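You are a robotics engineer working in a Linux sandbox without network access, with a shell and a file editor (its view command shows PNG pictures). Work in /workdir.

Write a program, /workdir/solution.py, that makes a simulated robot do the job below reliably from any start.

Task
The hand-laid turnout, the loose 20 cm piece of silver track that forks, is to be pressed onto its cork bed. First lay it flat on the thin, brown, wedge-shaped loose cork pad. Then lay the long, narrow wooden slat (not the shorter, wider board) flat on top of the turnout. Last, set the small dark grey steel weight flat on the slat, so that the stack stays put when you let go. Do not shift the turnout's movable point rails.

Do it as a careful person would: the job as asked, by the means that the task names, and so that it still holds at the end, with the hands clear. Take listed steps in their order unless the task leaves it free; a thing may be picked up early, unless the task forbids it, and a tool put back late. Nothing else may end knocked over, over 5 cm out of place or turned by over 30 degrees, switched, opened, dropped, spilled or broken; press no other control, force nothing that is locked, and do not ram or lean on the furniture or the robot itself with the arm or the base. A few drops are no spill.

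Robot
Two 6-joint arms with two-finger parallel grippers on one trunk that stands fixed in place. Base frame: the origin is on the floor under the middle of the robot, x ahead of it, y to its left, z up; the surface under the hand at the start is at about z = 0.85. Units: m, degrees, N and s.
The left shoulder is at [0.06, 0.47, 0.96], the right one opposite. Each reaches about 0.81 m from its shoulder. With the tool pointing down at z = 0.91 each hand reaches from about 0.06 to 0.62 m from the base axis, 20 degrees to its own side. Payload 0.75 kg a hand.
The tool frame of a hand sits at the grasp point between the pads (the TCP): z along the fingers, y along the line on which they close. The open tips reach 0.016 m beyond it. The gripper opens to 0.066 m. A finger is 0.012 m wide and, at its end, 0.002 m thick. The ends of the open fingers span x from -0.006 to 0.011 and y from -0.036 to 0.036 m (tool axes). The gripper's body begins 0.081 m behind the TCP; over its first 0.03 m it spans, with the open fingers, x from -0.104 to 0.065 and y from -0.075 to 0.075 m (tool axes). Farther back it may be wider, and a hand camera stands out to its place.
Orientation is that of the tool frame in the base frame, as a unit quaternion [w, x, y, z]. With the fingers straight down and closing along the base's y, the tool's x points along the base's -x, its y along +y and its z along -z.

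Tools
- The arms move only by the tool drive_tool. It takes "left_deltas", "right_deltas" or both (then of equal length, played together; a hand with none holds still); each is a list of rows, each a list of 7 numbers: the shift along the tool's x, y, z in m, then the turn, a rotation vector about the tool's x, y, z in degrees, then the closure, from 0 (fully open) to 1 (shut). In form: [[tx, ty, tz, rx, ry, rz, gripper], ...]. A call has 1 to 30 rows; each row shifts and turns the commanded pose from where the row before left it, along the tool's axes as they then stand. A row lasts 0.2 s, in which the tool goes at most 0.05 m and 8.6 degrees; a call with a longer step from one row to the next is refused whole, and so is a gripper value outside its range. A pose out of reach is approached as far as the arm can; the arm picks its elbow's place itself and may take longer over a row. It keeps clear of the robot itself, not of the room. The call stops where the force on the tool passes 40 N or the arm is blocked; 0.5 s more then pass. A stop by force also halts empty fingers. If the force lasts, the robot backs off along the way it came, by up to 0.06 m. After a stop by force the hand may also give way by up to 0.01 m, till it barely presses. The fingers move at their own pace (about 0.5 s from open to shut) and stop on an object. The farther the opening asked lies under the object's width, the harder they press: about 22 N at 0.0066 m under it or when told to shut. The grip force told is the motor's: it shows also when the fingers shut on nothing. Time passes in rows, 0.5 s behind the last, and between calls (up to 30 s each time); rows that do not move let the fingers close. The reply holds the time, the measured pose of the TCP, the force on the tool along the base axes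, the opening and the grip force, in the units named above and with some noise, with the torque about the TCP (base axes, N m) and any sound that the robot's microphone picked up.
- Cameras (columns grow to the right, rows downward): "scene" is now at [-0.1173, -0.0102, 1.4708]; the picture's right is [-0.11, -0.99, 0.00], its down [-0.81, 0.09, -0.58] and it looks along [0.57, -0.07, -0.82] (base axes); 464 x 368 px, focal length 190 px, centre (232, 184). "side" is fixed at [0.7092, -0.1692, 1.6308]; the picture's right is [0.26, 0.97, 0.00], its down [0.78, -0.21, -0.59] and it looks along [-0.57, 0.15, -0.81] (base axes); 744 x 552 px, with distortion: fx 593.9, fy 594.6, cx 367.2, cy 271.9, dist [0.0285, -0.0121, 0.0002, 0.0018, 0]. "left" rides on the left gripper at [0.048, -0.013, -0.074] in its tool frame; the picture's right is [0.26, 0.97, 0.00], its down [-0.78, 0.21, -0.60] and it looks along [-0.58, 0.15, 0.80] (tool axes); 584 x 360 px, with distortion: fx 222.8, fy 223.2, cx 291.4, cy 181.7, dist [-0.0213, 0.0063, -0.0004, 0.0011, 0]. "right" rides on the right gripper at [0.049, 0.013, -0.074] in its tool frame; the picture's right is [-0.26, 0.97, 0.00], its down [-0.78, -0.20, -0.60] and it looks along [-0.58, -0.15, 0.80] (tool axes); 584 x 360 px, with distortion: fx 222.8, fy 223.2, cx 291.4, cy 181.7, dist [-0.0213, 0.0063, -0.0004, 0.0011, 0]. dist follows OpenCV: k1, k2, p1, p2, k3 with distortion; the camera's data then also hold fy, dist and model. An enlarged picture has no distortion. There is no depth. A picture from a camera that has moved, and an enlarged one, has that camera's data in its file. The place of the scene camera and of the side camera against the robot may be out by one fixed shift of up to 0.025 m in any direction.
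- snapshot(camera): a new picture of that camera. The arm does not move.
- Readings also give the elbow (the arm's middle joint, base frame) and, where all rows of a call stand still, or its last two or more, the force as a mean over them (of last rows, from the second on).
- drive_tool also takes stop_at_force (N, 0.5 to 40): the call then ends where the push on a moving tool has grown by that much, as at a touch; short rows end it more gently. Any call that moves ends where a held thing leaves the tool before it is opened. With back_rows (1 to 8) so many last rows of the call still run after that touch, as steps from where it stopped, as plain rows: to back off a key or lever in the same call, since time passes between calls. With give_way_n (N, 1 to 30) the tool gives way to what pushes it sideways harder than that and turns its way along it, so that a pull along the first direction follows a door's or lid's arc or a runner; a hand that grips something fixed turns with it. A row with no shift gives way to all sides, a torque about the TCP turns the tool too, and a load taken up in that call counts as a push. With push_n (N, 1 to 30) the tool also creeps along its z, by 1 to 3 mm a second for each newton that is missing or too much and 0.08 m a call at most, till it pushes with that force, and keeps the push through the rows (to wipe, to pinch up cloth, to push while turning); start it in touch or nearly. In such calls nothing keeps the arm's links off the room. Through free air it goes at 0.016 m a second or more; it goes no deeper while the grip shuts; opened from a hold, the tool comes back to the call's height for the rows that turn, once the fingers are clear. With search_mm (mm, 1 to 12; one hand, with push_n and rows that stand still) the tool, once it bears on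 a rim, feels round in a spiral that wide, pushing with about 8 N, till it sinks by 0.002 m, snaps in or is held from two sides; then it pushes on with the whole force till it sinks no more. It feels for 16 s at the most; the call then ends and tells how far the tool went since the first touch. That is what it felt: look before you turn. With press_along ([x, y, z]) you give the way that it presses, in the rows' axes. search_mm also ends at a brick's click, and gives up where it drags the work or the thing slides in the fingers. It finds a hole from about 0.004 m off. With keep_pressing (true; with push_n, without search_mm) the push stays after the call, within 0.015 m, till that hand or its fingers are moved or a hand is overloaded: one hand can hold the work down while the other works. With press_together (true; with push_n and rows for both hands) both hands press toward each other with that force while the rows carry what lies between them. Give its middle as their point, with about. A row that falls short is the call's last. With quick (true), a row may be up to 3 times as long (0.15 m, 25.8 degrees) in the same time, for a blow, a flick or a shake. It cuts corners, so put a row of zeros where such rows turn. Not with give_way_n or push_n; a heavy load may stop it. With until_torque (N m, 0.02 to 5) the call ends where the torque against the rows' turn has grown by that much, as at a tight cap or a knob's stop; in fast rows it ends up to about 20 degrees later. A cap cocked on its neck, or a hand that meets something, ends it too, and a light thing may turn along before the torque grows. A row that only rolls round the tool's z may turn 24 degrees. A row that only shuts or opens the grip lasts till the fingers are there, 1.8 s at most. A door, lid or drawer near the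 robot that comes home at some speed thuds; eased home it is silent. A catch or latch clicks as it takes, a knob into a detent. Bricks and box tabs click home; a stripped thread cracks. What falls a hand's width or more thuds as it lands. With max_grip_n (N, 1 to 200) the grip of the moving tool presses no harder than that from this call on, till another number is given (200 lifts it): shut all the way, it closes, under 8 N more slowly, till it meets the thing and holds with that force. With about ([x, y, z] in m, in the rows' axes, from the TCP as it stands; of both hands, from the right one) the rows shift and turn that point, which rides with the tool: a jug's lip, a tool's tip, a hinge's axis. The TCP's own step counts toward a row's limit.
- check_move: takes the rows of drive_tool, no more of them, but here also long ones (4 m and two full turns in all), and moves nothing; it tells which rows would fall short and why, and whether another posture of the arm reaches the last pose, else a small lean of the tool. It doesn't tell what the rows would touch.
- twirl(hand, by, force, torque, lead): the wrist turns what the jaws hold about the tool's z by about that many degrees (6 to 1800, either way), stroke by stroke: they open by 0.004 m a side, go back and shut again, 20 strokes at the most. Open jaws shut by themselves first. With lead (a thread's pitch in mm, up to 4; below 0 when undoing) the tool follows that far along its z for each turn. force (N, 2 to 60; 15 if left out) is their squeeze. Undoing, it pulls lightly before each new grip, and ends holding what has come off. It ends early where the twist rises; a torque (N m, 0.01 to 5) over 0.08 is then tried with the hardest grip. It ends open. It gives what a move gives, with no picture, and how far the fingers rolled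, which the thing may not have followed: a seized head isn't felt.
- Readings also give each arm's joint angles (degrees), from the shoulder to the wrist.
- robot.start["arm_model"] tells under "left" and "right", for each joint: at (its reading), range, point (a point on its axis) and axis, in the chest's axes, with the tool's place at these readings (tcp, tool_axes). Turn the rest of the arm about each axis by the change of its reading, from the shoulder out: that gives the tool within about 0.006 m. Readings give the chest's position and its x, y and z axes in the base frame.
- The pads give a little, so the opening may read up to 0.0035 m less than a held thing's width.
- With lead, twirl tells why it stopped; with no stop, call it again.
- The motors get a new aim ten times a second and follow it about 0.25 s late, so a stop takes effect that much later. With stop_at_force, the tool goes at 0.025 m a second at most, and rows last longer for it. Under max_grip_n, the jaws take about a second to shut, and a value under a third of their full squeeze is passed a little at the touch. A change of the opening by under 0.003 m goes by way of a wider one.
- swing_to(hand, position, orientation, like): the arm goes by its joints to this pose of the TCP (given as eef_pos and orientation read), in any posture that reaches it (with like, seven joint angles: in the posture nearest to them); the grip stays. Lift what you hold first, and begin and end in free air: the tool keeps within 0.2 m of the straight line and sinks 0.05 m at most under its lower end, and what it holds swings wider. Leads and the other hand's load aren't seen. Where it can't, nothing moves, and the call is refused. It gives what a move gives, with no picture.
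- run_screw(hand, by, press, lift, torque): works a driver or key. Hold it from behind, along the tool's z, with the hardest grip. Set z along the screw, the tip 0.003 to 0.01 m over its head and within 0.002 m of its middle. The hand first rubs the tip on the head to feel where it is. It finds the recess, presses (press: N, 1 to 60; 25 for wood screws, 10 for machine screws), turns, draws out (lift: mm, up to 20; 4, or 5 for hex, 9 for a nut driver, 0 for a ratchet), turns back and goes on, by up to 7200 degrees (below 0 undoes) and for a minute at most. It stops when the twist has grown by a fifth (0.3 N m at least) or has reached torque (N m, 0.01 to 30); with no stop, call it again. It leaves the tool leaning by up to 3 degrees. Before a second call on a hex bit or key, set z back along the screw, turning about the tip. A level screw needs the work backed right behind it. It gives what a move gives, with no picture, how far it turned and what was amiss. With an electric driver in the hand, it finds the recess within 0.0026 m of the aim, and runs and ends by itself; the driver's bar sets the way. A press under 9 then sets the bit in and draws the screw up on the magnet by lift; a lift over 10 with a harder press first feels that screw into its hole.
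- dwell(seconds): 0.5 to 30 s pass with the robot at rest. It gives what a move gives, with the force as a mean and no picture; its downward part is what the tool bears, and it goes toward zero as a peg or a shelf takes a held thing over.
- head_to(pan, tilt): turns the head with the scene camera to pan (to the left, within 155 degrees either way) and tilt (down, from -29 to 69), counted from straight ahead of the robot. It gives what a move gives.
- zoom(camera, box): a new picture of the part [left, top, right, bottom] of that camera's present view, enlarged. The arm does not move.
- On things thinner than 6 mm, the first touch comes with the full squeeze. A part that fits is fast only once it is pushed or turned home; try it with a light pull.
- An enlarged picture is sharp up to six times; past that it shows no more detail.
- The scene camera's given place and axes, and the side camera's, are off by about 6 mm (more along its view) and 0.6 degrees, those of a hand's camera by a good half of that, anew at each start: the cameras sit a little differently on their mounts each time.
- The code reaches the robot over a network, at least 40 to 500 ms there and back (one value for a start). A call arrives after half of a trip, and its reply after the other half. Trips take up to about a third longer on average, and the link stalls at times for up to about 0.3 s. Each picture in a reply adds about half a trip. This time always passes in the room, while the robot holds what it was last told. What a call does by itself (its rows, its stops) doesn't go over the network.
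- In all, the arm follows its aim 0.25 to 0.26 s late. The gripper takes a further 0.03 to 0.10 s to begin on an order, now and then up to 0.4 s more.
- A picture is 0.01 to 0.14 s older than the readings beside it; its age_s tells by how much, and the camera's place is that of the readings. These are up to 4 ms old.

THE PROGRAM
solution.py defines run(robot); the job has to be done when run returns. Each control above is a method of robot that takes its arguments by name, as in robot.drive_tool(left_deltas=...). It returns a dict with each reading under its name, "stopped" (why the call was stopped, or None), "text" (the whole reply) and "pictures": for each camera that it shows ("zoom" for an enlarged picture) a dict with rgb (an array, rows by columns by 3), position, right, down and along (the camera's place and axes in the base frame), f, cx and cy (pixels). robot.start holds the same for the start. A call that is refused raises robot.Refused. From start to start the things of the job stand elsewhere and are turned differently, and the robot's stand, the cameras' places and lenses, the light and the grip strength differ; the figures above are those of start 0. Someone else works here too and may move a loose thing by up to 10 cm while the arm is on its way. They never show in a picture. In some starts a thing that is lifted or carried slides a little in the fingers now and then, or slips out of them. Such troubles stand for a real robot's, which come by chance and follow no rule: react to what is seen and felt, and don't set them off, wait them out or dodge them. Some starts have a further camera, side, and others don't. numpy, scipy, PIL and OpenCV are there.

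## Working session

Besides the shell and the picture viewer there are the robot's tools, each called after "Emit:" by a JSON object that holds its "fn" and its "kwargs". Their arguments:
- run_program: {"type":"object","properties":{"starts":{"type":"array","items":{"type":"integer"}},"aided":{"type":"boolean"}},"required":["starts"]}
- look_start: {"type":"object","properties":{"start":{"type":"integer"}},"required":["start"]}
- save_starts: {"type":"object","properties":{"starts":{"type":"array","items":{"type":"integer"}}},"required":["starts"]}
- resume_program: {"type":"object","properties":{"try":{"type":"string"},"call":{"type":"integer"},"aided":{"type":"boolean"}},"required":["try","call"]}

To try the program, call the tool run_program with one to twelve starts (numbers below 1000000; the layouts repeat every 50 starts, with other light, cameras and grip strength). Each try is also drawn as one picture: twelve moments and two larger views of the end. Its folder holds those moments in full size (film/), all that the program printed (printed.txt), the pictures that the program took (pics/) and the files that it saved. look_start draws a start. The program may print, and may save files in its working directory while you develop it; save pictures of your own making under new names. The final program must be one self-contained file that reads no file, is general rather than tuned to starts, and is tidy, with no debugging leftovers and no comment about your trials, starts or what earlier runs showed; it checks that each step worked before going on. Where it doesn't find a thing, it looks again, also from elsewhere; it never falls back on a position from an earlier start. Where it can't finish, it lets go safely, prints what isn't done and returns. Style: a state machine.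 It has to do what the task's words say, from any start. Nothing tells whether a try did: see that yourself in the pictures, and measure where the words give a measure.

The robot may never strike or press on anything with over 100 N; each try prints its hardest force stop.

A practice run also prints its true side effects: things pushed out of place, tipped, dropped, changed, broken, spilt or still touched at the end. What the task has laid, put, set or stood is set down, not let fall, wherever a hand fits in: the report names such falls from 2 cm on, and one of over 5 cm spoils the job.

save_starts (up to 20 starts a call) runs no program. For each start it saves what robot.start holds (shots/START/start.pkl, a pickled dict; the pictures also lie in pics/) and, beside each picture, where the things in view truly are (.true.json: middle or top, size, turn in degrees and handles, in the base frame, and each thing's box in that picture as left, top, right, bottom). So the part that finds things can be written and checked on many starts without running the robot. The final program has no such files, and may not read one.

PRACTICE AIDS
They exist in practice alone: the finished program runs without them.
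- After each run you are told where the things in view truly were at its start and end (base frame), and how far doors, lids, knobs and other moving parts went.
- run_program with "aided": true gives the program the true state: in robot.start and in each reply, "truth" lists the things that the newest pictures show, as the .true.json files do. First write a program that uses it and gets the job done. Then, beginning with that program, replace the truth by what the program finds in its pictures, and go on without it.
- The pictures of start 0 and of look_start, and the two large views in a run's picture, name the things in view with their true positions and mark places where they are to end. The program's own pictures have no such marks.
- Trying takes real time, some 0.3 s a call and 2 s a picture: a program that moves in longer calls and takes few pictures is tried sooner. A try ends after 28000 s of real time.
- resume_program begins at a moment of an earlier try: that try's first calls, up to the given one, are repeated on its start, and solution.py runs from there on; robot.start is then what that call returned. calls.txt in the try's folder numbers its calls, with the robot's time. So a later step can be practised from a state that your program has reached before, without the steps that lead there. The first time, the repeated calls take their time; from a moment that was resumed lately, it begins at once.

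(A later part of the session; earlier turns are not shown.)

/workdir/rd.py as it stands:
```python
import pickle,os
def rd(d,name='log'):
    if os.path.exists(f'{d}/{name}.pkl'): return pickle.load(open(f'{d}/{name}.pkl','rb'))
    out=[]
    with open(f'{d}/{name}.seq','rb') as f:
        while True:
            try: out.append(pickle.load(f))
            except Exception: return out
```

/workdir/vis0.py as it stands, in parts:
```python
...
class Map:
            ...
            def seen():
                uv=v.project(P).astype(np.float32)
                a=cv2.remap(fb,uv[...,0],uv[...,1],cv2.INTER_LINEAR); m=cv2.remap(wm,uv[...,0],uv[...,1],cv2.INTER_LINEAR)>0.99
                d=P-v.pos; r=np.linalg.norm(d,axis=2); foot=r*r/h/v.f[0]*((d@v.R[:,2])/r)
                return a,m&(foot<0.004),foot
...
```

Emit:
{"fn": "run_program", "kwargs": {"starts": [31,33,34,39], "aided": true}}

```text
start 31: the program ran to its end; ended at 306 s after 219 calls; force stops 0; side effects: none; picture: runs/030_start31/film.png
truly, at the start (base frame, m): hand-laid turnout middle [0.359, 0.04, 0.851], turned -90.0 degrees; cork turnout pad middle [0.46, -0.151, 0.851], turned -39.0 degrees; wooden slat middle [0.364, 0.158, 0.852], turned -176.0 degrees; steel gluing weight middle [0.348, 0.228, 0.86], turned -99.0 degrees; point blades middle [0.326, 0.048, 0.852], turned to 0.0 degrees (shut 0.0, open 1.0); throw bar middle [0.273, 0.051, 0.851], slid to 0.0 (shut 0.0, open 0.002); sanding block middle [0.535, 0.375, 0.865], turned -86.0 degrees; glue spreader middle [0.61, 0.18, 0.852], turned -90.0 degrees; scrap of sandpaper middle [0.62, 0.126, 0.852]; track cleaning block middle [0.615, 0.38, 0.859], turned -82.0 degrees; needle file middle [0.629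, 0.011, 0.851], turned -55.0 degrees; basswood tie board middle [0.522, -0.28, 0.851], turned -90.0 degrees; nippers handle middle [0.724, 0.22, 0.857], turned to -0.0 degrees (shut 0.0, open 56.0); spool of solder middle [0.598, 0.48, 0.866], turned -90.0 degrees; art brush middle [0.39, -0.435, 0.855], turned -2.0 degrees; yellow foam shim middle [0.721, 0.059, 0.851], turned -90.0 degrees
truly, at the end (base frame, m): hand-laid turnout middle [0.456, -0.161, 0.854], turned -122.0 degrees; cork turnout pad middle [0.46, -0.151, 0.851], turned -39.0 degrees; wooden slat middle [0.455, -0.153, 0.858], turned 145.0 degrees; steel gluing weight middle [0.457, -0.156, 0.87], turned 145.0 degrees; tie stain jar lid middle [0.39, -0.51, 0.895], turned -90.0 degrees; art brush middle [0.39, -0.435, 0.855], turned -2.0 degrees; tie stain jar middle [0.39, -0.51, 0.874], turned -90.0 degrees; teaspoon middle [0.29, -0.55, 0.857], turned -85.0 degrees; paper cup middle [0.39, -0.64, 0.906], turned -90.0 degrees; sanding block middle [0.535, 0.375, 0.865], turned -86.0 degrees; tumbler middle [0.49, -0.55, 0.896], turned -90.0 degrees; basswood tie board middle [0.522, -0.28, 0.851], turned -90.0 degrees; point blades middle [0.432, -0.137, 0.855], turned to 0.1 degrees (shut 0.0, open 1.0); throw bar middle [0.389, -0.107, 0.854], slid to 0.0002 (shut 0.0, open 0.002); sponge middle [0.59, -0.48, 0.866]; pencil middle [0.515, 0.6, 0.854], turned -87.0 degrees
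truly, parts that move: point blades turns from 0 (shut) to 1 (open) degrees: 0 at the start, 0 to 0.1 on the way, 0.1 at the end; throw bar slides from 0 (shut) to 2 (open) mm: 0 at the start, 0 to 0.2 on the way, 0.2 at the end; nippers handle turns from 0 (shut) to 56 (open) degrees: -0 at the start, -0 to -0 on the way, -0 at the end
transport: right arm: stopped in row 11 (right hand): the held thing left the tool; the commanded pose is now the measured one
Done: turnout on the cork pad, slat on the turnout, weight on the slat.

start 33: the program ran to its end; ended at 326 s after 205 calls; force stops 0; side effects: none; picture: runs/030_start33/film.png
truly, at the start (base frame, m): hand-laid turnout middle [0.359, -0.01, 0.851], turned -90.0 degrees; cork turnout pad middle [0.405, -0.22, 0.851], turned -25.0 degrees; wooden slat middle [0.498, 0.169, 0.852], turned -73.0 degrees; steel gluing weight middle [0.255, 0.061, 0.86], turned -75.0 degrees; point blades middle [0.326, -0.002, 0.852], turned to 0.0 degrees (shut 0.0, open 1.0); throw bar middle [0.273, 0.002, 0.851], slid to 0.0 (shut 0.0, open 0.002); basswood tie board middle [0.522, -0.33, 0.851], turned -90.0 degrees; needle file middle [0.629, -0.038, 0.851], turned -55.0 degrees; scrap of sandpaper middle [0.62, 0.076, 0.852]; sanding block middle [0.535, 0.325, 0.865], turned -86.0 degrees; glue spreader middle [0.61, 0.13, 0.852], turned -90.0 degrees; art brush middle [0.39, -0.485, 0.855], turned -2.0 degrees; white styrene chip middle [0.712, -0.003, 0.851], turned -90.0 degrees; black plastic chip middle [0.727, -0.048, 0.851], turned -90.0 degrees; yellow foam shim middle [0.721, 0.009, 0.851], turned -90.0 degrees; bent tie offcut middle [0.739, -0.028, 0.851], turned -90.0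 degrees
truly, at the end (base frame, m): hand-laid turnout middle [0.403, -0.23, 0.854], turned -107.0 degrees; cork turnout pad middle [0.405, -0.22, 0.851], turned -25.0 degrees; wooden slat middle [0.404, -0.222, 0.858], turned 159.0 degrees; steel gluing weight middle [0.405, -0.225, 0.87], turned 159.0 degrees; tie stain jar lid middle [0.39, -0.56, 0.895], turned -90.0 degrees; art brush middle [0.39, -0.485, 0.855], turned -2.0 degrees; throw bar middle [0.325, -0.194, 0.854], slid to -0.0 (shut 0.0, open 0.002); point blades middle [0.374, -0.213, 0.855], turned to -0.0 degrees (shut 0.0, open 1.0); tie stain jar middle [0.39, -0.56, 0.874], turned -90.0 degrees; teaspoon middle [0.29, -0.6, 0.857], turned -85.0 degrees; basswood tie board middle [0.522, -0.33, 0.851], turned -90.0 degrees; sanding block middle [0.535, 0.325, 0.865], turned -86.0 degrees; tumbler middle [0.49, -0.6, 0.896], turned -90.0 degrees; paper cup middle [0.39, -0.69, 0.906], turned -90.0 degrees; pencil middle [0.515, 0.55, 0.854], turned -87.0 degrees; spool of solder middle [0.598, 0.43, 0.866], turned -90.0 degrees
truly, parts that move: point blades turns from 0 (shut) to 1 (open) degrees: 0 at the start, 0 to 0 on the way, -0 at the end; throw bar slides from 0 (shut) to 2 (open) mm: 0 at the start, 0 to 0 on the way, -0 at the end; nippers handle turns from 0 (shut) to 56 (open) degrees: -0 at the start, -0 to -0 on the way, -0 at the end
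approach: the turnout is not where it was
transport: right arm: stopped in row 12 (right hand): the held thing left the tool; the commanded pose is now the measured one
transport: right arm: stopped in row 6 (right hand): the held thing left the tool; the commanded pose is now the measured one
Done: turnout on the cork pad, slat on the turnout, weight on the slat.

start 34: the program ran to its end; ended at 223 s after 167 calls; force stops 0; side effects: none; picture: runs/030_start34/film.png
truly, at the start (base frame, m): hand-laid turnout middle [0.359, -0.01, 0.851], turned -90.0 degrees; cork turnout pad middle [0.437, -0.171, 0.851], turned -148.0 degrees; wooden slat middle [0.408, 0.171, 0.852], turned 87.0 degrees; steel gluing weight middle [0.342, 0.202, 0.86], turned 166.0 degrees; point blades middle [0.326, -0.002, 0.852], turned to 0.0 degrees (shut 0.0, open 1.0); sanding block middle [0.535, 0.325, 0.865], turned -86.0 degrees; tie stub middle [0.585, 0.124, 0.851], turned -40.0 degrees; glue spreader middle [0.61, 0.13, 0.852], turned -90.0 degrees; basswood tie board middle [0.522, -0.33, 0.851], turned -90.0 degrees; scrap of sandpaper middle [0.62, 0.076, 0.852]; track cleaning block middle [0.615, 0.33, 0.859], turned -82.0 degrees; dried glue flake middle [0.626, -0.066, 0.85], turned -90.0 degrees; needle file middle [0.629, -0.038, 0.851], turned -55.0 degrees; spool of solder middle [0.598, 0.43, 0.866], turned -90.0 degrees; art brush middle [0.39, -0.485, 0.855], turned -2.0 degrees; nippers handle middle [0.724, 0.17, 0.857], turned to -0.0 degrees (shut 0.0, open 56.0)
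truly, at the end (base frame, m): hand-laid turnout middle [0.427, -0.165, 0.854], turned 129.0 degrees; cork turnout pad middle [0.437, -0.171, 0.851], turned -148.0 degrees; wooden slat middle [0.429, -0.171, 0.858], turned 35.0 degrees; steel gluing weight middle [0.429, -0.171, 0.87], turned 35.0 degrees; tie stain jar lid middle [0.39, -0.56, 0.895], turned -90.0 degrees; art brush middle [0.39, -0.485, 0.855], turned -2.0 degrees; tie stain jar middle [0.39, -0.56, 0.874], turned -90.0 degrees; teaspoon middle [0.29, -0.6, 0.857], turned -85.0 degrees; basswood tie board middle [0.522, -0.33, 0.851], turned -90.0 degrees; sanding block middle [0.535, 0.325, 0.865], turned -86.0 degrees; point blades middle [0.458, -0.151, 0.855], turned to 0.0 degrees (shut 0.0, open 1.0); tumbler middle [0.49, -0.6, 0.896], turned -90.0 degrees; paper cup middle [0.39, -0.69, 0.906], turned -90.0 degrees; pencil middle [0.515, 0.55, 0.854], turned -87.0 degrees; offcut of ties middle [0.565, 0.51, 0.851], turned -75.0 degrees; spool of solder middle [0.598, 0.43, 0.866], turned -90.0 degrees
truly, parts that move: point blades turns from 0 (shut) to 1 (open) degrees: 0 at the start, 0 to 0 on the way, 0 at the end; nippers handle turns from 0 (shut) to 56 (open) degrees: -0 at the start, -0 to -0 on the way, -0 at the end; throw bar slides from 0 (shut) to 2 (open) mm: 0 at the start, 0 to 0 on the way, 0 at the end
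Done: turnout on the cork pad, slat on the turnout, weight on the slat.

start 39: the program ran to its end; ended at 208 s after 125 calls; force stops 0; side effects: none; picture: runs/030_start39/film.png
truly, at the start (base frame, m): hand-laid turnout middle [0.409, -0.06, 0.851], turned -90.0 degrees; cork turnout pad middle [0.452, -0.28, 0.851], turned -57.0 degrees; wooden slat middle [0.479, 0.061, 0.852], turned -2.0 degrees; steel gluing weight middle [0.343, 0.039, 0.86], turned 87.0 degrees; throw bar middle [0.323, -0.048, 0.851], slid to 0.0 (shut 0.0, open 0.002); point blades middle [0.376, -0.052, 0.852], turned to 0.0 degrees (shut 0.0, open 1.0); basswood tie board middle [0.572, -0.38, 0.851], turned -90.0 degrees; sanding block middle [0.585, 0.275, 0.865], turned -86.0 degrees; glue spreader middle [0.66, 0.08, 0.852], turned -90.0 degrees; art brush middle [0.44, -0.535, 0.855], turned -2.0 degrees; scrap of sandpaper middle [0.67, 0.026, 0.852]; dried glue flake middle [0.676, -0.116, 0.85], turned -90.0 degrees; needle file middle [0.679, -0.088, 0.851], turned -55.0 degrees; tie stain jar lid middle [0.44, -0.61, 0.895], turned -90.0 degrees; track cleaning block middle [0.665, 0.28, 0.859], turned -82.0 degrees; tie stain jar middle [0.44, -0.61, 0.874], turned -90.0 degrees
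truly, at the end (base frame, m): hand-laid turnout middle [0.446, -0.288, 0.854], turned -140.0 degrees; cork turnout pad middle [0.452, -0.28, 0.851], turned -57.0 degrees; wooden slat middle [0.449, -0.281, 0.858], turned -53.0 degrees; steel gluing weight middle [0.45, -0.282, 0.87], turned -53.0 degrees; point blades middle [0.431, -0.257, 0.855], turned to 0.0 degrees (shut 0.0, open 1.0); art brush middle [0.44, -0.535, 0.855], turned -2.0 degrees; tie stain jar lid middle [0.44, -0.61, 0.895], turned -90.0 degrees; tie stain jar middle [0.44, -0.61, 0.874], turned -90.0 degrees; basswood tie board middle [0.572, -0.38, 0.851], turned -90.0 degrees; teaspoon middle [0.34, -0.65, 0.857], turned -85.0 degrees; sanding block middle [0.585, 0.275, 0.865], turned -86.0 degrees; pencil middle [0.565, 0.5, 0.854], turned -87.0 degrees
truly, parts that move: throw bar slides from 0 (shut) to 2 (open) mm: 0 at the start, 0 to 0 on the way, 0 at the end; point blades turns from 0 (shut) to 1 (open) degrees: 0 at the start, 0 to 0 on the way, 0 at the end; nippers handle turns from 0 (shut) to 56 (open) degrees: -0 at the start, -0 to -0 on the way, -0 at the end
Done: turnout on the cork pad, slat on the turnout, weight on the slat.
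```

```bash
cd /workdir; cp final_v12.py /tmp/final_v12.py; cat > t74.py <<'EOF'
# when do the blades move (fine)
import sys,glob,numpy as np,os
from rd import rd
for d in sorted(sum([glob.glob('runs/'+a+'*') for a in sys.argv[1:]],[])):
    if not os.path.exists(d+'/log.seq'): continue
    tr=[l.split() for l in open(d+'/trace.txt')]
    def ctx(i):
        plan=[w for w in tr if len(w)>2 and w[2]=='PLAN' and int(w[0])<i]
        st=[w for w in tr if len(w)==3 and int(w[0])<i]
        return (plan[-1][3][0].upper()+' '+plan[-1][11] if plan else '')+' '+(st[-1][2] if st else '')
    last={}; out=[]; seen={}
    for i,(n,k,o) in enumerate(rd(d)):
        for t in o.get('truth') or []:
            if t['name'] in('point blades','throw bar') and t.get('now') is not None:
                v=t['now']*(1 if t['name'][0]=='p' else 1e3); key=t['name'][0]
                if v!=last.get(key,0): out.append('%s %d..%d [%s] %.3g'%(key,seen.get(key,0),i,ctx(i),v))
                last[key]=v; seen[key]=i
    print(d[5:],'; '.join(out))
EOF
python3 t74.py 030; python3 sm.py 030; ls -la runs/023_start*/log.seq 2>/dev/null | head -3; python3 - <<'EOF'
from rd import rd
L=rd('runs/030_start31')
for t in L[-1][2].get('truth') or L[-2][2].get('truth'):
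    if t['name'] in('point blades','throw bar','hand-laid turnout','wooden slat','cork turnout pad'): print(t)
for t in L[0][2].get('truth'):
    if t['name'] in('point blades','throw bar','hand-laid turnout'): print(t)
EOF
```

```text
030_start31 p 57..58 [T seat grasp] 0.1; t 57..58 [T seat grasp] 0.2
030_start33 
030_start34 
030_start39 
030_start31 calls 220 carries 7 T(2 0.6 0 z854) S(-5 -1.3 0 z858) W(-3 1.3 0 z870) padmove 0 blades 0.1/0.1 | 124 right arm: stopped in row 11 (right hand): the held thing le | regfail 0 
030_start33 calls 206 carries 7 T(2 1.0 1 z854) S(-2 0.6 -1 z858) W(-2 2.4 0 z870) padmove 0 blades -0.0/0.0 | 12 the turnout is not where it was; 36 right arm: stopped in row 12 (right hand): the held thing le; 137 right arm: stopped in row 6 (right hand): the held thing lef | regfail 0 
030_start34 calls 168 carries 5 T(5 0.3 0 z854) S(2 -1.2 -1 z858) W(0 0.0 0 z870) padmove 0 blades 0.0/0.0 |  | regfail 0 
030_start39 calls 126 carries 4 T(3 1.5 0 z854) S(-4 -0.6 0 z858) W(1 0.2 0 z870) padmove 0 blades 0.0/0.0 |  | regfail 0 
-rw-r--r-- 1 agent agent 25833398 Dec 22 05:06 runs/023_start53/log.seq
-rw-r--r-- 1 agent agent 32972116 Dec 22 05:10 runs/023_start55/log.seq
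-rw-r--r-- 1 agent agent 25956258 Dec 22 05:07 runs/023_start59/log.seq
{'name': 'hand-laid turnout', 'centre': [0.456, -0.161, 0.854], 'size': [0.037, 0.003, 0.202], 'yaw': -122.0, 'tilt': 90, 'foot_top_z': [0.853, 0.856]}
{'name': 'cork turnout pad', 'centre': [0.46, -0.151, 0.851], 'size': [0.12, 0.044, 0.003], 'yaw': -39.0, 'tilt': 0, 'foot_top_z': [0.85, 0.853]}
{'name': 'wooden slat', 'centre': [0.455, -0.153, 0.858], 'size': [0.168, 0.032, 0.004], 'yaw': 145.0, 'tilt': 0, 'foot_top_z': [0.856, 0.86]}
{'name': 'point blades', 'centre': [0.432, -0.137, 0.855], 'moves': 'turns', 'axis': [0.0, 0.0, -1.0], 'pivot': [0.46, -0.156, 0.855], 'now': 0.1, 'shut_open': [0.0, 1.0]}
{'name': 'throw bar', 'centre': [0.389, -0.107, 0.854], 'handles': [[0.394, -0.098, 0.854]], 'moves': 'slides', 'axis': [0.52, 0.85, 0.0], 'now': 0.0002, 'shut_open': [0.0, 0.002]}
{'name': 'hand-laid turnout', 'centre': [0.359, 0.04, 0.851], 'size': [0.037, 0.003, 0.202], 'yaw': -90.0, 'tilt': 90, 'foot_top_z': [0.85, 0.853]}
{'name': 'point blades', 'centre': [0.326, 0.048, 0.852], 'moves': 'turns', 'axis': [0.0, 0.0, -1.0], 'pivot': [0.36, 0.047, 0.852], 'now': 0.0, 'shut_open': [0.0, 1.0]}
{'name': 'throw bar', 'centre': [0.273, 0.051, 0.851], 'handles': [[0.273, 0.061, 0.851]], 'moves': 'slides', 'axis': [0.0, 1.0, 0.0], 'now': 0.0, 'shut_open': [0.0, 0.002]}
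```

```bash
cd /workdir; awk '$1>=8 && $1<=66' runs/030_start31/trace.txt | cut -c1-170; python3 t74.py 023 022 021 020 019 | cut -c1-250
```

```text
  8   4.5    find weight (array([338.72, 229.3 , 850.  ]), np.float64(81.9)) 0.90
  8   4.5    find slat (array([357.41, 160.22, 850.  ]), np.float64(4.0)) 0.84
  8   4.5    find turnout (array([351.3 ,  50.03, 850.  ]), np.float64(-2.8)) 0.83
  8   4.5    find cork pad (array([ 449.6 , -150.44,  850.  ]), np.float64(-34.7)) 0.87
  8   4.5 decide
  8   4.5 PLAN turnout left offset -0.037 flip 0 pitch 0 spot [0.36 0.   0.85] 0 cost 8.7 
  8   4.5 approach
 10  16.6    look [ 3.3  -1.07  0.42] [-0.1  -0.09 -0.04] False
 10  16.6    confirm turnout [ 0.37  0.08 -0.17] score 0.86 share 0.97
 12  19.6    look [ 0.09  0.17 -0.2 ] [-0.03  0.    0.02] False
 12  19.6    confirm turnout [ 0.07  0.07 -0.17] score 0.86 share 1.00
 12  19.6    settle [  1.12   0.81 -14.46] [-0.09 -0.15  0.  ]
 13  21.3    settle [-1.1   0.42 -9.27] [ 0.03 -0.17 -0.19]
 13  21.3 grasp
 13  21.3    footing [ 0.  0. -0.] [0. 0.]
 14  22.6    down 6.2 [-0.73  1.2   4.08] [0.08 0.3  0.14]
 15  23.9    down 2.0 [-0.95 -0.02  2.69] [-0.04  0.06  0.13]
 16  25.0    down 1.0 [-1.04  0.07  2.41] [0.07 0.06 0.13]
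 17  25.9    rub 0.1 0.1
 18  27.2    down 0.0 [-0.76 -0.75  1.71] [-0.16 -0.16  0.12]
 19  28.5    rub 0.1 -0.0
 20  29.6    down -1.0 [ 1.68 -2.09  1.5 ] [-0.5  -0.39 -0.  ]
 21  31.0    rub 0.1 -0.0
 22  32.5    down -2.0 [ 1.29 -0.67  0.12] [-0.27 -0.27 -0.01]
 23  33.4    rub 1.8 0.3
 24  38.1    pinch 7 19.3 6.1
 25  39.5    squeeze 18.2 29.8
 25  39.5    grasped [1.6  1.44 0.03] [-0.15 -0.26 -0.02]
 27  41.4    look [ 0.41 -0.08  0.52] [-0.03 -0.01 -0.03] False
 27  41.4 transport
 27  41.4    way 0.06 direct 0.07 30j 0.5
 27  41.4    travel [24, 24, 24]
 30  45.0    look [-0.91  0.67 -0.48] [0.13 0.09 0.08] False
 30  45.0    settle [  1.12  -1.17 -10.29] [-0.24 -0.04  0.08]
 31  46.5    settle [ 1.71 -1.79 -3.83] [-0.8  -0.41  0.09]
 32  47.8    settle [-0.94 -0.76 -4.9 ] [-0.24 -0.04 -0.36]
 33  49.1    settle [-0.05  0.25 -6.3 ] [-0.12  0.08 -0.36]
 33  49.1 set_down
 34  50.4    down 4.2 [ 0.31 -0.46  5.39] [-0.21 -0.31  0.11]
 35  51.7    down 2.8 [-0.6  -0.94  2.18] [-0.1  -0.07 -0.48]
 36  52.8    down 1.2 [-0.41 -0.04  0.2 ] [-0.1  -0.18 -0.16]
 36  52.8    landed [-0.36 -0.16  0.3 ] [-0.1  -0.18 -0.16]
 36  52.8 let_go
 39  58.2 survey
 41  58.2    find weight (array([338.72, 229.3 , 850.  ]), np.float64(81.9)) 0.91
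 41  58.2    find slat (array([357.41, 160.22, 850.  ]), np.float64(4.0)) 0.84
 41  58.2    find turnout (array([361.  ,   2.13, 850.  ]), np.float64(-0.1)) 0.85
 41  58.2    find cork pad (array([ 449.54, -150.39,  850.  ]), np.float64(-34.7)) 0.86
 41  58.2 decide
 41  58.2 PLAN turnout right offset -0.037 flip 0 pitch 0 seat [ 0.45 -0.15  0.85] -35 cost 0.4 
 41  58.2 approach
 43  63.0    look [-3.22  2.22  1.25] [ 0.05  0.05 -0.04] False
 43  63.0    confirm turnout [-0.08  0.   -0.25] score 0.84 share 1.00
 45  65.9    look [-0.36  0.38 -0.02] [0.11 0.   0.04] False
 45  65.9    confirm turnout [ 0.52  0.   -0.21] score 0.86 share 0.98
 45  65.9    settle [  0.69   0.94 -12.74] [ 0.31  0.03 -0.02]
 46  67.6    settle [-0.33 -0.44 -9.33] [-0.16  0.36  0.01]
 46  67.6 grasp
 46  67.6    footing [ 0.  0. -0.] [0. 0.]
 47  68.9    down 6.2 [ 0.62 -1.    5.08] [-0.2   0.2  -0.02]
 48  70.2    down 3.0 [ 0.13 -0.22  0.48] [ 0.03 -0.03  0.06]
 49  71.6    rub 0.1 -0.4
 50  72.7    down -0.6 [-0.58 -0.6  -0.1 ] [-0.1   0.2  -0.05]
 51  74.0    rub 0.0 -0.1
 52  75.1    down -1.6 [-1.08 -0.32 -0.21] [-0.09  0.08  0.06]
 53  76.5    rub 0.1 -0.2
 54  77.8    down -2.6 [-0.48 -0.3   0.01] [ 0.02  0.2  -0.17]
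 55  78.7    rub 0.3 0.1
 56  80.0    down -3.6 [-0.17 -0.01 -0.1 ] [ 0.14  0.09 -0.17]
 57  81.4    rub 1.8 1.0
 58  83.0    pinch 7 19.0 4.6
 59  84.6    squeeze 18.1 29.8
 59  84.6    grasped [-0.05  0.87 -0.31] [ 0.49 -0.12 -0.18]
 61  86.5    look [0.2  0.2  0.38] [ 0.01  0.05 -0.03] False
 61  86.5 transport
 61  86.5    way 0.13 direct 0.18 (-30+30j) 0.5
 61  86.5    way 0.84 direct 1.14 (-30-60j) 1.0
 61  86.5    way 0.13 direct 0.18 (-30+30j) 0.5
 61  86.5    travel [27, 27, 27]
 63  89.9    look [-0.8   0.07 -0.34] [-0.12 -0.05  0.06] False
 63  89.9    confirm cork pad [0.53 0.98 0.36] score 0.88 share 0.24
 63  89.9    way 0.43 direct 0.43 0j 0.5
 63  89.9    travel [28, 28, 27]
 66  93.4    look [0.18 0.6  0.02] [-0.02 -0.09  0.03] False
 66  93.4    settle [ -0.13  -1.12 -12.56] [ 0.02 -0.08 -0.05]
023_start53 
023_start55 
023_start59 
023_start64 p 163..164 [W seat let_go] 0.1; t 163..164 [W seat let_go] 0.1
023_start66 
023_start68 
023_start69 
023_start72 
023_start73 
023_start76 
023_start78 
023_start79 
```

```bash
cd /workdir; python3 - <<'EOF'
from rd import rd
L=rd('runs/030_start31')
for i in range(40,64):
    n,k,o=L[i]
    tt={t['name']:t for t in o.get('truth') or []}
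    T=tt.get('hand-laid turnout',{}); b=tt.get('throw bar',{})
    print(i,n,k.get('max_grip_n'),o.get('t'),o.get('right_gripper_width'),o.get('right_grasp_force'),o.get('right_ft_force'),T.get('centre'),T.get('yaw'),T.get('tilt'),T.get('foot_top_z'),b.get('now'),b.get('centre'))
EOF
head -c 1500 runs/029_start31/calls.txt
```

```text
40 zoom None None None None None [0.369, -0.008, 0.851] -87.0 90 [0.85, 0.853] None None
41 zoom None None None None None [0.369, -0.008, 0.851] -87.0 90 [0.85, 0.853] None None
42 drive_tool None 63.0 0.0351 0.0 [-8.7, -17.1, -2.3] [0.369, -0.008, 0.851] -87.0 90 [0.85, 0.853] 0.0 [0.283, 0.0, 0.851]
43 snapshot None None None None None [0.369, -0.008, 0.851] -87.0 90 [0.85, 0.853] 0.0 [0.283, 0.0, 0.851]
44 drive_tool None 65.9 0.0351 0.0 [3.2, 5.5, 5.5] [0.369, -0.008, 0.851] -87.0 90 [0.85, 0.853] 0.0 [0.283, 0.0, 0.851]
45 snapshot None None None None None [0.369, -0.008, 0.851] -87.0 90 [0.85, 0.853] 0.0 [0.283, 0.0, 0.851]
46 drive_tool None 67.6 0.0351 0.1 [-2.8, -2.7, 3.6] [0.369, -0.008, 0.851] -87.0 90 [0.85, 0.853] 0.0 [0.283, 0.0, 0.851]
47 drive_tool None 68.9 0.0312 0.0 [-4.3, -6.7, 2.8] [0.369, -0.008, 0.851] -87.0 90 [0.85, 0.853] 0.0 [0.283, 0.0, 0.851]
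48 drive_tool None 70.2 0.0312 0.1 [4.5, 7.0, 5.6] [0.369, -0.008, 0.851] -87.0 90 [0.85, 0.853] 0.0 [0.283, 0.0, 0.851]
49 drive_tool 200 71.6 0.0267 0.1 [0.7, 1.2, 3.4] [0.369, -0.008, 0.851] -87.0 90 [0.85, 0.853] 0.0 [0.283, 0.0, 0.851]
50 drive_tool None 72.7 0.0307 0.1 [0.7, 1.1, 5.9] [0.369, -0.008, 0.851] -87.0 90 [0.85, 0.853] 0.0 [0.283, 0.0, 0.851]
51 drive_tool 200 74.0 0.027 0.0 [-7.6, -15.2, 0.8] [0.369, -0.008, 0.851] -87.0 90 [0.85, 0.853] 0.0 [0.283, 0.0, 0.851]
52 drive_tool None 75.1 0.0301 0.1 [1.5, 3.8, 8.6] [0.369, -0.008, 0.851] -87.0 90 [0.85, 0.853] 0.0 [0.283, 0.0, 0.851]
53 drive_tool 200 76.5 0.0269 0.1 [0.6, 3.0, 7.9] [0.369, -0.008, 0.851] -87.0 90 [0.85, 0.853] 0.0 [0.283, 0.0, 0.851]
54 drive_tool None 77.8 0.0301 0.1 [0.4, 1.0, 7.6] [0.369, -0.008, 0.851] -87.0 90 [0.85, 0.853] 0.0 [0.283, 0.0, 0.851]
55 drive_tool 200 78.7 0.0272 0.3 [1.9, 3.5, 8.3] [0.369, -0.008, 0.851] -87.0 90 [0.85, 0.853] 0.0 [0.283, 0.0, 0.851]
56 drive_tool None 80.0 0.0306 0.0 [7.7, 15.0, 12.4] [0.369, -0.008, 0.851] -87.0 90 [0.85, 0.853] 0.0 [0.283, 0.0, 0.851]
57 drive_tool 200 81.4 0.0281 1.8 [7.8, 14.0, 11.9] [0.369, -0.008, 0.851] -87.0 90 [0.85, 0.853] 0.0 [0.283, 0.0, 0.851]
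58 drive_tool 7 83.0 0.019 4.6 [3.9, 8.4, 8.9] [0.369, -0.007, 0.851] -87.0 90 [0.85, 0.853] 0.0002 [0.283, 0.001, 0.851]
59 drive_tool 200 84.6 0.0181 29.8 [-5.1, -7.9, 4.7] [0.369, -0.007, 0.851] -87.0 90 [0.85, 0.853] 0.0002 [0.283, 0.001, 0.851]
60 drive_tool None 86.5 0.0181 30.1 [-0.4, -1.6, -9.3] [0.37, -0.007, 0.873] -87.0 89 [0.87, 0.876] 0.0002 [0.285, 0.001, 0.874]
61 snapshot None None None None None [0.37, -0.007, 0.874] -87.0 89 [0.871, 0.877] 0.0002 [0.285, 0.001, 0.874]
62 drive_tool None 89.9 0.0179 30.1 [-1.4, -1.1, -7.8] [0.463, -0.108, 0.881] -122.0 86 [0.873, 0.889] 0.0002 [0.396, -0.053, 0.885]
63 snapshot None None None None None [0.463, -0.108, 0.881] -122.0 86 [0.873, 0.889] 0.0002 [0.396, -0.053, 0.886]
1 1.6 s swing_to
2 3.1 s swing_to
3 4.5 s head_to
4 4.7 s snapshot
5 5.0 s zoom
6 5.2 s zoom
7 13.7 s zoom
8 14.0 s zoom
9 18.7 s drive_tool
10 18.9 s snapshot
11 21.7 s drive_tool
12 21.9 s snapshot
13 23.5 s drive_tool
14 24.8 s drive_tool
15 26.1 s drive_tool
16 27.2 s drive_tool
17 28.5 s drive_tool
18 29.8 s drive_tool
19 31.2 s drive_tool
20 32.3 s drive_tool
21 33.2 s drive_tool
22 34.5 s drive_tool
23 35.4 s drive_tool
24 38.9 s drive_tool
25 40.3 s drive_tool
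26 42.2 s drive_tool
27 42.3 s snapshot
28 44.6 s drive_tool
29 45.9 s drive_tool
30 46.0 s snapshot
31 47.6 s drive_tool
32 48.9 s drive_tool
33 50.2 s drive_tool
34 51.3 s drive_tool
35 53.6 s drive_tool
36 55.7 s swing_to
37 55.9 s zoom
38 56.2 s zoom
39 60.8 s drive_tool
40 61.0 s snapshot
41 63.8 s drive_tool
42 64.0 s snapshot
43 65.5 s drive_tool
44 66.8 s drive_tool
45 68.1 s drive_tool
46 69.5 s drive_tool
47 70.6 s drive_tool
48 72.0 s drive_tool
49 73.3 s drive_tool
50 74.7 s drive_tool
51 75.9 s drive_tool
52 77.3 s drive_tool
53 79.2 s drive_tool
54 80.1 s drive_tool
55 82.0 s drive_tool
56 82.2 s snapshot
57 85.4 s drive_tool
58 85.6 s snapshot
59 87.8 s drive_tool
60 88.9 s drive_tool
61 89.1 s snapshot
62 90.7 s drive_tool
63 92.0 s drive_tool
64 93.0 s drive_tool
65 94.1 s drive_tool
66 95.2 s drive_tool
67 97.5 s drive_tool
68 99.4 s swing_to
69 99.6 s zoom
70 99.9 s zoom
71 104.6 s drive_tool
72 104.8 s snapshot
73 107.5 s drive_tool
74 107.6 s snapshot
75 109.4 s drive_tool
76 110.7 s drive_t
```

```bash
cd /workdir; ls runs/*/log.* | sed 's/_start.*//' | sort | uniq -c; python3 t74.py 024 025 026 027 | cut -c1-330 | awk 'NF>1'; cat > t75.py <<'EOF'
# every pinch of the turnout
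import sys,glob,numpy as np,os
from rd import rd
for d in sorted(sum([glob.glob('runs/'+a+'*') for a in sys.argv[1:]],[])):
    if not os.path.exists(d+'/log.seq'): continue
    L=rd(d); tr=[l.split() for l in open(d+'/trace.txt')]
    tb=[];v=0
    for n,k,o in L:
        for t in o.get('truth') or []:
            if t['name']=='throw bar': v=t['now']*1e3
        tb.append(v)
    plan=None;prev=None
    for j,w in enumerate(tr):
        if len(w)<3: continue
        if w[2]=='PLAN': plan=w
        if w[2]=='rub' and tr[j+1][2]=='pinch' and plan[3]=='turnout':
            i=int(w[0]); ps=[]; k=j+1
            while tr[k][2]=='pinch': ps.append('%.1fs %s/%s'%(float(tr[k][1])-float(tr[k-1][1]),tr[k][4],tr[k][5])); k+=1
            e=int(tr[k][0])
            if e>=len(L): continue
            s=plan[4]
            print(d[5:].replace('start',''),i,s[0],plan[6],'rub',w[3],w[4],'fz %.0f'%L[i][2][s+'_ft_force'][2],' '.join(ps),'TB %.1f'%(tb[e]-tb[i]) if tb[e]!=tb[i] else '')
EOF
python3 t75.py 023 030
```

```text
      1 runs/003
      3 runs/004
      1 runs/005
     12 runs/006
      4 runs/007
      4 runs/008
      4 runs/009
      3 runs/010
      2 runs/011
      4 runs/012
     10 runs/013
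      2 runs/014
     10 runs/015
     10 runs/016
     12 runs/018
     12 runs/023
      4 runs/030
023_53 20 r -0.037 rub 1.4 0.4 fz 9 1.6s 18.9/8.6 
023_55 20 r -0.037 rub 4.9 1.3 fz 13 5.7s 25.7/4.3 1.5s 24.3/5.1 1.5s 19.1/8.3 
023_59 23 r -0.037 rub 2.9 1.0 fz 14 5.7s 26.6/3.8 1.5s 25.5/5.6 0.9s 20.9/4.9 0.9s 18.9/14.4 
023_64 17 r -0.037 rub 2.4 0.8 fz 8 1.6s 19.1/7.7 
023_66 24 l -0.037 rub 3.2 1.1 fz 8 5.8s 25.1/4.5 1.0s 25.1/4.6 1.6s 19.0/9.1 
023_66 58 r -0.037 rub 1.5 0.1 fz 7 1.9s 18.7/8.7 
023_68 19 r -0.037 rub 2.0 1.7 fz 9 5.4s 19.2/5.0 
023_69 23 r -0.037 rub 3.8 1.2 fz 14 6.1s 19.4/6.0 
023_72 21 l -0.037 rub 1.4 1.0 fz 8 6.1s 21.0/5.7 1.2s 19.1/5.9 
023_73 31 l -0.037 rub 2.5 0.6 fz 12 2.6s 19.2/4.4 
023_73 67 r -0.037 rub 3.0 0.6 fz 7 5.0s 19.4/6.5 
023_76 35 r -0.037 rub 5.4 1.8 fz 13 5.8s 18.9/4.8 
023_76 68 r -0.037 rub 2.2 0.5 fz 10 2.9s 19.4/6.4 
023_76 90 r -0.037 rub 1.5 -0.0 fz 4 5.3s 19.2/7.3 
023_78 22 r -0.037 rub 3.3 0.8 fz 7 1.7s 19.0/7.2 
023_78 43 r -0.037 rub 1.0 0.8 fz 3 1.4s 19.1/5.9 
023_78 72 r -0.037 rub 0.0 0.1 fz 10 2.2s 19.1/7.3 
023_79 28 r -0.037 rub 1.4 0.5 fz 4 5.1s 19.1/5.7 
030_31 23 l -0.037 rub 1.8 0.3 fz 9 4.7s 19.3/6.1 
030_31 57 r -0.037 rub 1.8 1.0 fz 12 1.6s 19.0/4.6 TB 0.2
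030_33 31 r -0.037 rub 2.7 0.8 fz 9 2.1s 19.0/8.7 
030_33 61 r -0.037 rub 2.1 0.8 fz 14 5.8s 25.9/4.2 1.0s 25.4/4.0 1.6s 19.4/6.6 
030_34 20 r -0.037 rub 2.4 1.0 fz 10 5.6s 20.6/5.0 1.3s 19.1/5.7 
030_39 20 r -0.037 rub 1.9 0.7 fz 13 2.5s 18.8/5.7 
```

```bash
cd /workdir; sed -i "s/if not os.path.exists(d+'\/log.seq'): continue/if not glob.glob(d+'\/log.*') or not os.path.exists(d+'\/trace.txt'): continue/" t74.py t75.py; python3 t74.py 006 007 008 009 011 012 013 014 015 016 018 | cut -c1-200 | awk 'NF>1'; python3 t75.py 013 014 015 016 018 > /tmp/p.txt; wc -l /tmp/p.txt; grep TB /tmp/p.txt; cat src/x_grasp.py
```

```text
007_start2 p 15..16 [T seat grasp] 0.3; t 15..16 [T seat grasp] 0.5; p 43..44 [T seat grasp] 0.6; t 43..44 [T seat grasp] 0.9; t 180..181 [W seat set_down] 1; p 181..182 [W seat set_down] 0.7; t 181..
007_start5 p 13..14 [T seat grasp] 1.2; t 13..14 [T seat grasp] 1.8; p 81..82 [S seat set_down] 1.3; t 81..82 [S seat set_down] 2
007_start6 t 15..16 [T seat grasp] 0.1; p 36..37 [T seat grasp] 0.1; p 38..39 [T seat grasp] 0.5; t 38..39 [T seat grasp] 0.7; p 58..59 [T seat grasp] 0.8; t 58..59 [T seat grasp] 1.2; p 107..108 [T s
008_start2 p 15..16 [ ] 0.2; t 15..16 [ ] 0.2; p 128..129 [ ] 0.4; t 128..129 [ ] 0.7; p 144..145 [ ] 0; t 144..145 [ ] 0; p 169..170 [ ] 1.2; t 169..170 [ ] 1.8
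008_start52 p 42..43 [ ] 0.5; t 42..43 [ ] 0.8; p 43..44 [ ] 1.2; t 43..44 [ ] 1.8; p 91..92 [ ] 1; t 91..92 [ ] 1.6; p 94..95 [ ] 0.1; t 94..95 [ ] 0.1; p 131..132 [ ] -0; t 131..132 [ ] -0; p 132..1
008_start55 p 28..29 [ ] 0.5; t 28..29 [ ] 0.7; p 44..45 [ ] 0.8; t 44..45 [ ] 1.1; p 73..74 [ ] 1.1; t 73..74 [ ] 1.7; p 90..91 [ ] 0.3; t 90..91 [ ] 0.5; p 155..156 [ ] 0.5; t 155..156 [ ] 0.7; p 18
009_start105 t 23..24 [ ] 0.1; p 23..24 [ ] 0.1; p 46..47 [ ] 0; t 46..47 [ ] 0; t 95..96 [ ] 0.1; p 147..148 [ ] 0.2; t 147..148 [ ] 0.2; p 180..181 [ ] 0; t 180..181 [ ] 0; p 203..204 [ ] 0.8; t 203
009_start2 p 22..23 [ ] 0.2; t 22..23 [ ] 0.3; p 63..64 [ ] 0.1; t 63..64 [ ] 0.1; p 89..90 [ ] 1; t 89..90 [ ] 1.6; p 92..93 [ ] 1.2; t 92..93 [ ] 1.7; p 93..94 [ ] 1.3; t 93..94 [ ] 2; p 94..95 [ ] 
009_start52 p 51..52 [ ] 0.3; t 51..52 [ ] 0.4; p 108..109 [ ] 0; t 108..109 [ ] 0; p 153..154 [ ] 0.1; t 153..154 [ ] 0.1
009_start55 p 79..80 [ ] 1.1; t 79..80 [ ] 1.6; p 159..160 [ ] 1.3; t 159..160 [ ] 2; p 182..183 [ ] 1.1; t 182..183 [ ] 1.7; p 193..194 [ ] 1.2; t 193..194 [ ] 1.8; p 210..211 [ ] 1.1; t 210..211 [ ]
013_start0 p 25..26 [T seat grasp] 0.2; t 25..26 [T seat grasp] 0.3; p 138..139 [W seat let_go] 0.1
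013_start10 p 74..75 [T seat grasp] 0.1; t 74..75 [T seat grasp] 0.1; t 151..152 [S seat transport] 0; p 151..152 [S seat transport] 0
014_start13 p 241..242 [ ] 1.2; t 241..242 [ ] 1.9; p 248..249 [ ] 1.3; t 248..249 [ ] 2
015_start16 t 69..70 [T seat grasp] 0.1; t 210..211 [W seat set_down] 0
016_start2 p 166..167 [W seat set_down] 0.2; t 166..167 [W seat set_down] 0.3; p 167..168 [W seat set_down] 0.4; t 167..168 [W seat set_down] 0.6; t 168..169 [W seat set_down] 0.7; p 169..170 [W seat 
018_start102 t 188..189 [W seat let_go] 0.1
018_start74 p 26..27 [T seat grasp] 0.1; t 26..27 [T seat grasp] 0.1
12 /tmp/p.txt
013_0 23 r -0.037055351439555136 rub 1.9 0.8 fz 8 5.5s 26.3/6.1 0.8s 26.2/5.8 0.8s 19.1/5.9 TB 0.3
013_10 74 r -0.037055351439555136 rub 2.6 -0.1 fz 9 1.5s 18.8/6.2 TB 0.1

def turnout_truth(robot):
    for n,k,o in robot.log[::-1]:
        T={t['name']:t for t in o.get('truth') or []}
        if 'hand-laid turnout' in T:
            t=T['hand-laid turnout']; return np.array([*[1e3*c for c in t['centre']],t['yaw'],1e3*(t['foot_top_z'][1]-t['foot_top_z'][0]),T.get('point blades',{}).get('now',np.nan),1e3*T.get('throw bar',{}).get('now',np.nan)])
VARIANTS=[('g3',-50),('g3',-35),('full',-50),('g7',-50),('stage',-50),('g3',-62),('g3',10),('full',60)]
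class Exp(Job):
    def run(self):
        self.prepare(); scene=self.scene
        k=int(abs(self.robot.start['left_eef_pos'][0])*1e4)%6
        for how,off in VARIANTS[k:6]+VARIANTS[:k]+VARIANTS[6:]:
            try:
                scene.places.pop(TURNOUT,None); scene.locate(); place=scene.places[TURNOUT]
                arm=self.arms[1] if place[1,3]<0.02 else self.arms[0]
                w=np.interp(off+4,(-89,-60,-30,0,40,88),(17.5,18,19.5,23.2,29.3,36.5))/1000; TURNOUT.width=w
                self.grip=Grip(arm,TURNOUT,off/1000,0,0)
                self.approach(); hand=self.grip.hand(place)
                arm.touch_down(hand,0.012); z0=gap(hand,arm.hand)[0]*1e3
                out=[f'{how} {off} z {z0}']; last=[turnout_truth(self.robot)]; first=last[0]
                def mark(name):
                    t=turnout_truth(self.robot); d=t-last[0]; last[0]=t
                    out.append('%s %.1f/%.0f'%(name,arm.opening*1e3,self.robot.log[-1][2][arm.side+'_grasp_force'])+(''.join(' %s%+g'%(n,round(v,1)) for n,v in zip('x y z yaw ext - BAR'.split(),d) if abs(v)>0.01 and n!='-')))
                arm.set_opening(w+0.005); mark('pre')
                if how=='stage':
                    for d in (0.0015,-0.002,-0.0055): arm.set_opening(w+d); mark('st')
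                elif how!='full':
                    for _ in range(6):
                        o=arm.opening; arm.set_opening(0,max_grip_n=float(how[1:])); mark('c')
                        if abs(o-arm.opening)<0.0003 and arm.opening<w+0.002: break
                arm.set_opening(0,max_grip_n=200); mark('full')
                arm.look(scene.bench); base=arm.hand; back=pose(np.append(first[:2]-last[0][:2],0)/1000)@base
                arm.move(raised(base,0.008),raised(base,0.03),step=0.012); mark('lift')
                arm.move(raised(back,0.03),raised(back,0.004),step=0.012); arm.touch_down(back,0.012); mark('down')
                arm.set_opening(0.04); mark('open')
                print(' | '.join(out),'bar',last[0][-1])
            except Exception as t: print(how,off,'FAILED',str(t)[:90]); arm.set_opening(0.04,max_grip_n=200)
            arm.move(raised(arm.hand,0.03),arm.within_reach(raised(arm.hand,0.09),0.585),step=0.02); self.park(arm); scene.photograph()
Job=ExpTraceback (most recent call last):
  File "/workdir/t75.py", line 16, in <module>
    if w[2]=='rub' and tr[j+1][2]=='pinch' and plan[3]=='turnout':
                                               ~~~~^^^
TypeError: 'NoneType' object is not subscriptable
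```

```bash
cd /workdir; grep -n "swing_to" runs/029_start34/calls.txt | cut -d: -f2 | awk '{printf "%s ", $1}'; echo; ls runs/029_start34/pics | grep -v json | tr '\n' ' ' | cut -c1-1500; cat > solution.py <<'EOF'
def run(robot):
    pass
EOF
python3 - <<'EOF'
import cv2,glob,numpy as np
fs=sorted(f for f in glob.glob('/workdir/runs/029_start34/pics/*zoom*') if not f.endswith('json'))
print(len(fs))
ims=[]
for f in fs[3::2]:
    im=cv2.imread(f); h,w=im.shape[:2]; im=cv2.resize(im[int(h*.1):int(h*.8),:int(w*.7)],(300,238)); cv2.putText(im,f.split('/')[-1][:8],(3,14),0,0.5,(0,0,255),1); ims.append(im)
while len(ims)%4: ims.append(np.zeros_like(ims[0]))
cv2.imwrite('/workdir/v/s34.png',np.vstack([np.hstack(ims[i:i+4]) for i in range(0,len(ims),4)]))
EOF
```

```text
1 2 15 38 67 102 135 165 202 234 256 293 
000_left.png 000_right.png 000_scene.png 000_side.png 004_scene.png 005_zoom.png 006_zoom.png 007_zoom.png 009_zoom.png 012_right.png 014_right.png 019_zoom.png 020_zoom.png 023_right.png 025_right.png 041_right.png 048_zoom.png 049_zoom.png 052_right.png 054_right.png 070_right.png 074_right.png 084_zoom.png 085_zoom.png 087_right.png 090_right.png 109_right.png 111_right.png 114_right.png 125_zoom.png 126_zoom.png 129_left.png 131_left.png 144_left.png 148_left.png 162_zoom.png 163_zoom.png 166_right.png 168_right.png 190_right.png 195_zoom.png 196_zoom.png 199_right.png 201_right.png 222_right.png 224_right.png 227_right.png 236_zoom.png 237_zoom.png 239_left.png 241_left.png 258_left.png 262_left.png 270_zoom.png 271_zoom.png 274_right.png 276_right.png 289_right.png 294_zoom.png 295_zoom.png 297_right.png 299_right.png 314_right.png 316_right.png 319_right.png 333_zoom.png 334_zoom.png 
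24
```

View /workdir/v/s34.png

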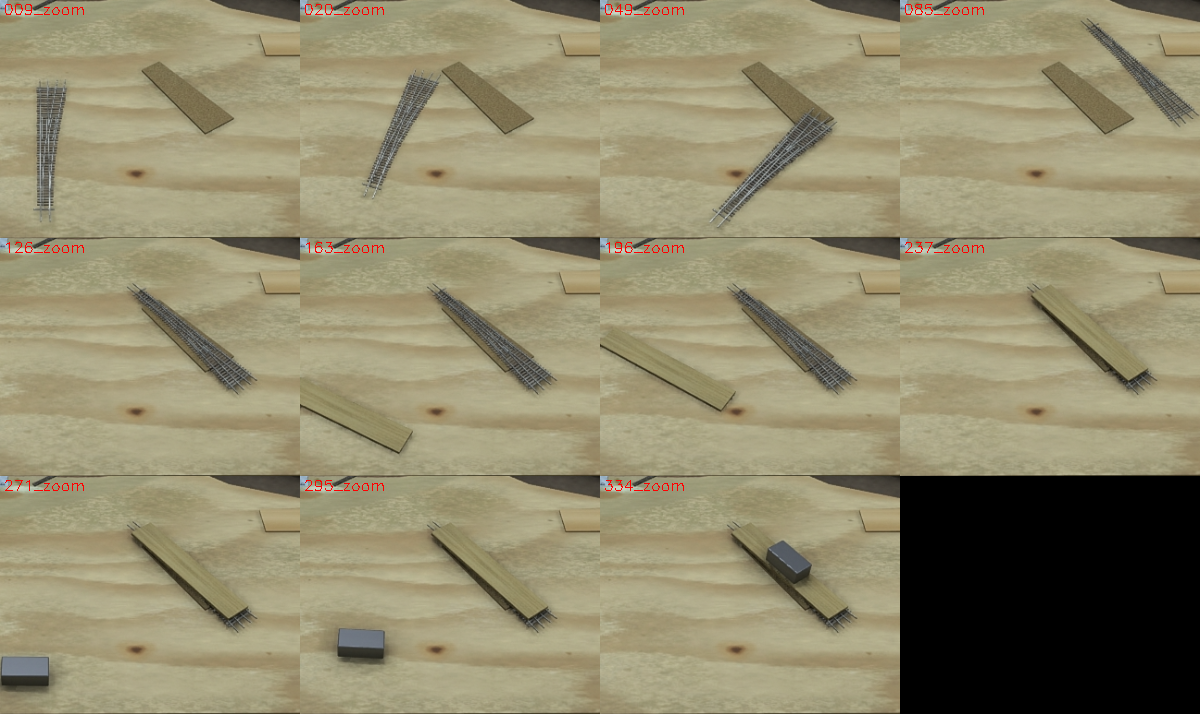

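Emit:
{"fn": "resume_program", "kwargs": {"try": "029_start34", "call": 38, "aided": true}}

```text
start 34: the program ran to its end; ended at 61 s after 0 calls; force stops 0; side effects: none; picture: runs/031_start34/film.png
truly, at the start (base frame, m): hand-laid turnout middle [0.359, -0.01, 0.851], turned -90.0 degrees; cork turnout pad middle [0.437, -0.171, 0.851], turned -148.0 degrees; wooden slat middle [0.408, 0.171, 0.852], turned 87.0 degrees; steel gluing weight middle [0.342, 0.202, 0.86], turned 166.0 degrees; point blades middle [0.326, -0.002, 0.852], turned to 0.0 degrees (shut 0.0, open 1.0); sanding block middle [0.535, 0.325, 0.865], turned -86.0 degrees; tie stub middle [0.585, 0.124, 0.851], turned -40.0 degrees; glue spreader middle [0.61, 0.13, 0.852], turned -90.0 degrees; basswood tie board middle [0.522, -0.33, 0.851], turned -90.0 degrees; scrap of sandpaper middle [0.62, 0.076, 0.852]; track cleaning block middle [0.615, 0.33, 0.859], turned -82.0 degrees; dried glue flake middle [0.626, -0.066, 0.85], turned -90.0 degrees; needle file middle [0.629, -0.038, 0.851], turned -55.0 degrees; spool of solder middle [0.598, 0.43, 0.866], turned -90.0 degrees; art brush middle [0.39, -0.485, 0.855], turned -2.0 degrees; nippers handle middle [0.724, 0.17, 0.857], turned to -0.0 degrees (shut 0.0, open 56.0)
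truly, at the end (base frame, m): hand-laid turnout middle [0.324, -0.144, 0.853], turned -131.0 degrees; cork turnout pad middle [0.437, -0.171, 0.851], turned -148.0 degrees; wooden slat middle [0.408, 0.171, 0.852], turned 87.0 degrees; steel gluing weight middle [0.342, 0.202, 0.86], turned 166.0 degrees; tie stain jar lid middle [0.39, -0.56, 0.895], turned -90.0 degrees; art brush middle [0.39, -0.485, 0.855], turned -2.0 degrees; tie stain jar middle [0.39, -0.56, 0.874], turned -90.0 degrees; teaspoon middle [0.29, -0.6, 0.857], turned -85.0 degrees; point blades middle [0.304, -0.116, 0.853], turned to 0.0 degrees (shut 0.0, open 1.0); basswood tie board middle [0.522, -0.33, 0.851], turned -90.0 degrees; sanding block middle [0.535, 0.325, 0.865], turned -86.0 degrees; tumbler middle [0.49, -0.6, 0.896], turned -90.0 degrees; paper cup middle [0.39, -0.69, 0.906], turned -90.0 degrees; pencil middle [0.515, 0.55, 0.854], turned -87.0 degrees; offcut of ties middle [0.565, 0.51, 0.851], turned -75.0 degrees; spool of solder middle [0.598, 0.43, 0.866], turned -90.0 degrees
truly, parts that move: point blades turns from 0 (shut) to 1 (open) degrees: 0 at the start, 0 to 0 on the way, 0 at the end; nippers handle turns from 0 (shut) to 56 (open) degrees: -0 at the start, -0 to -0 on the way, -0 at the end
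```

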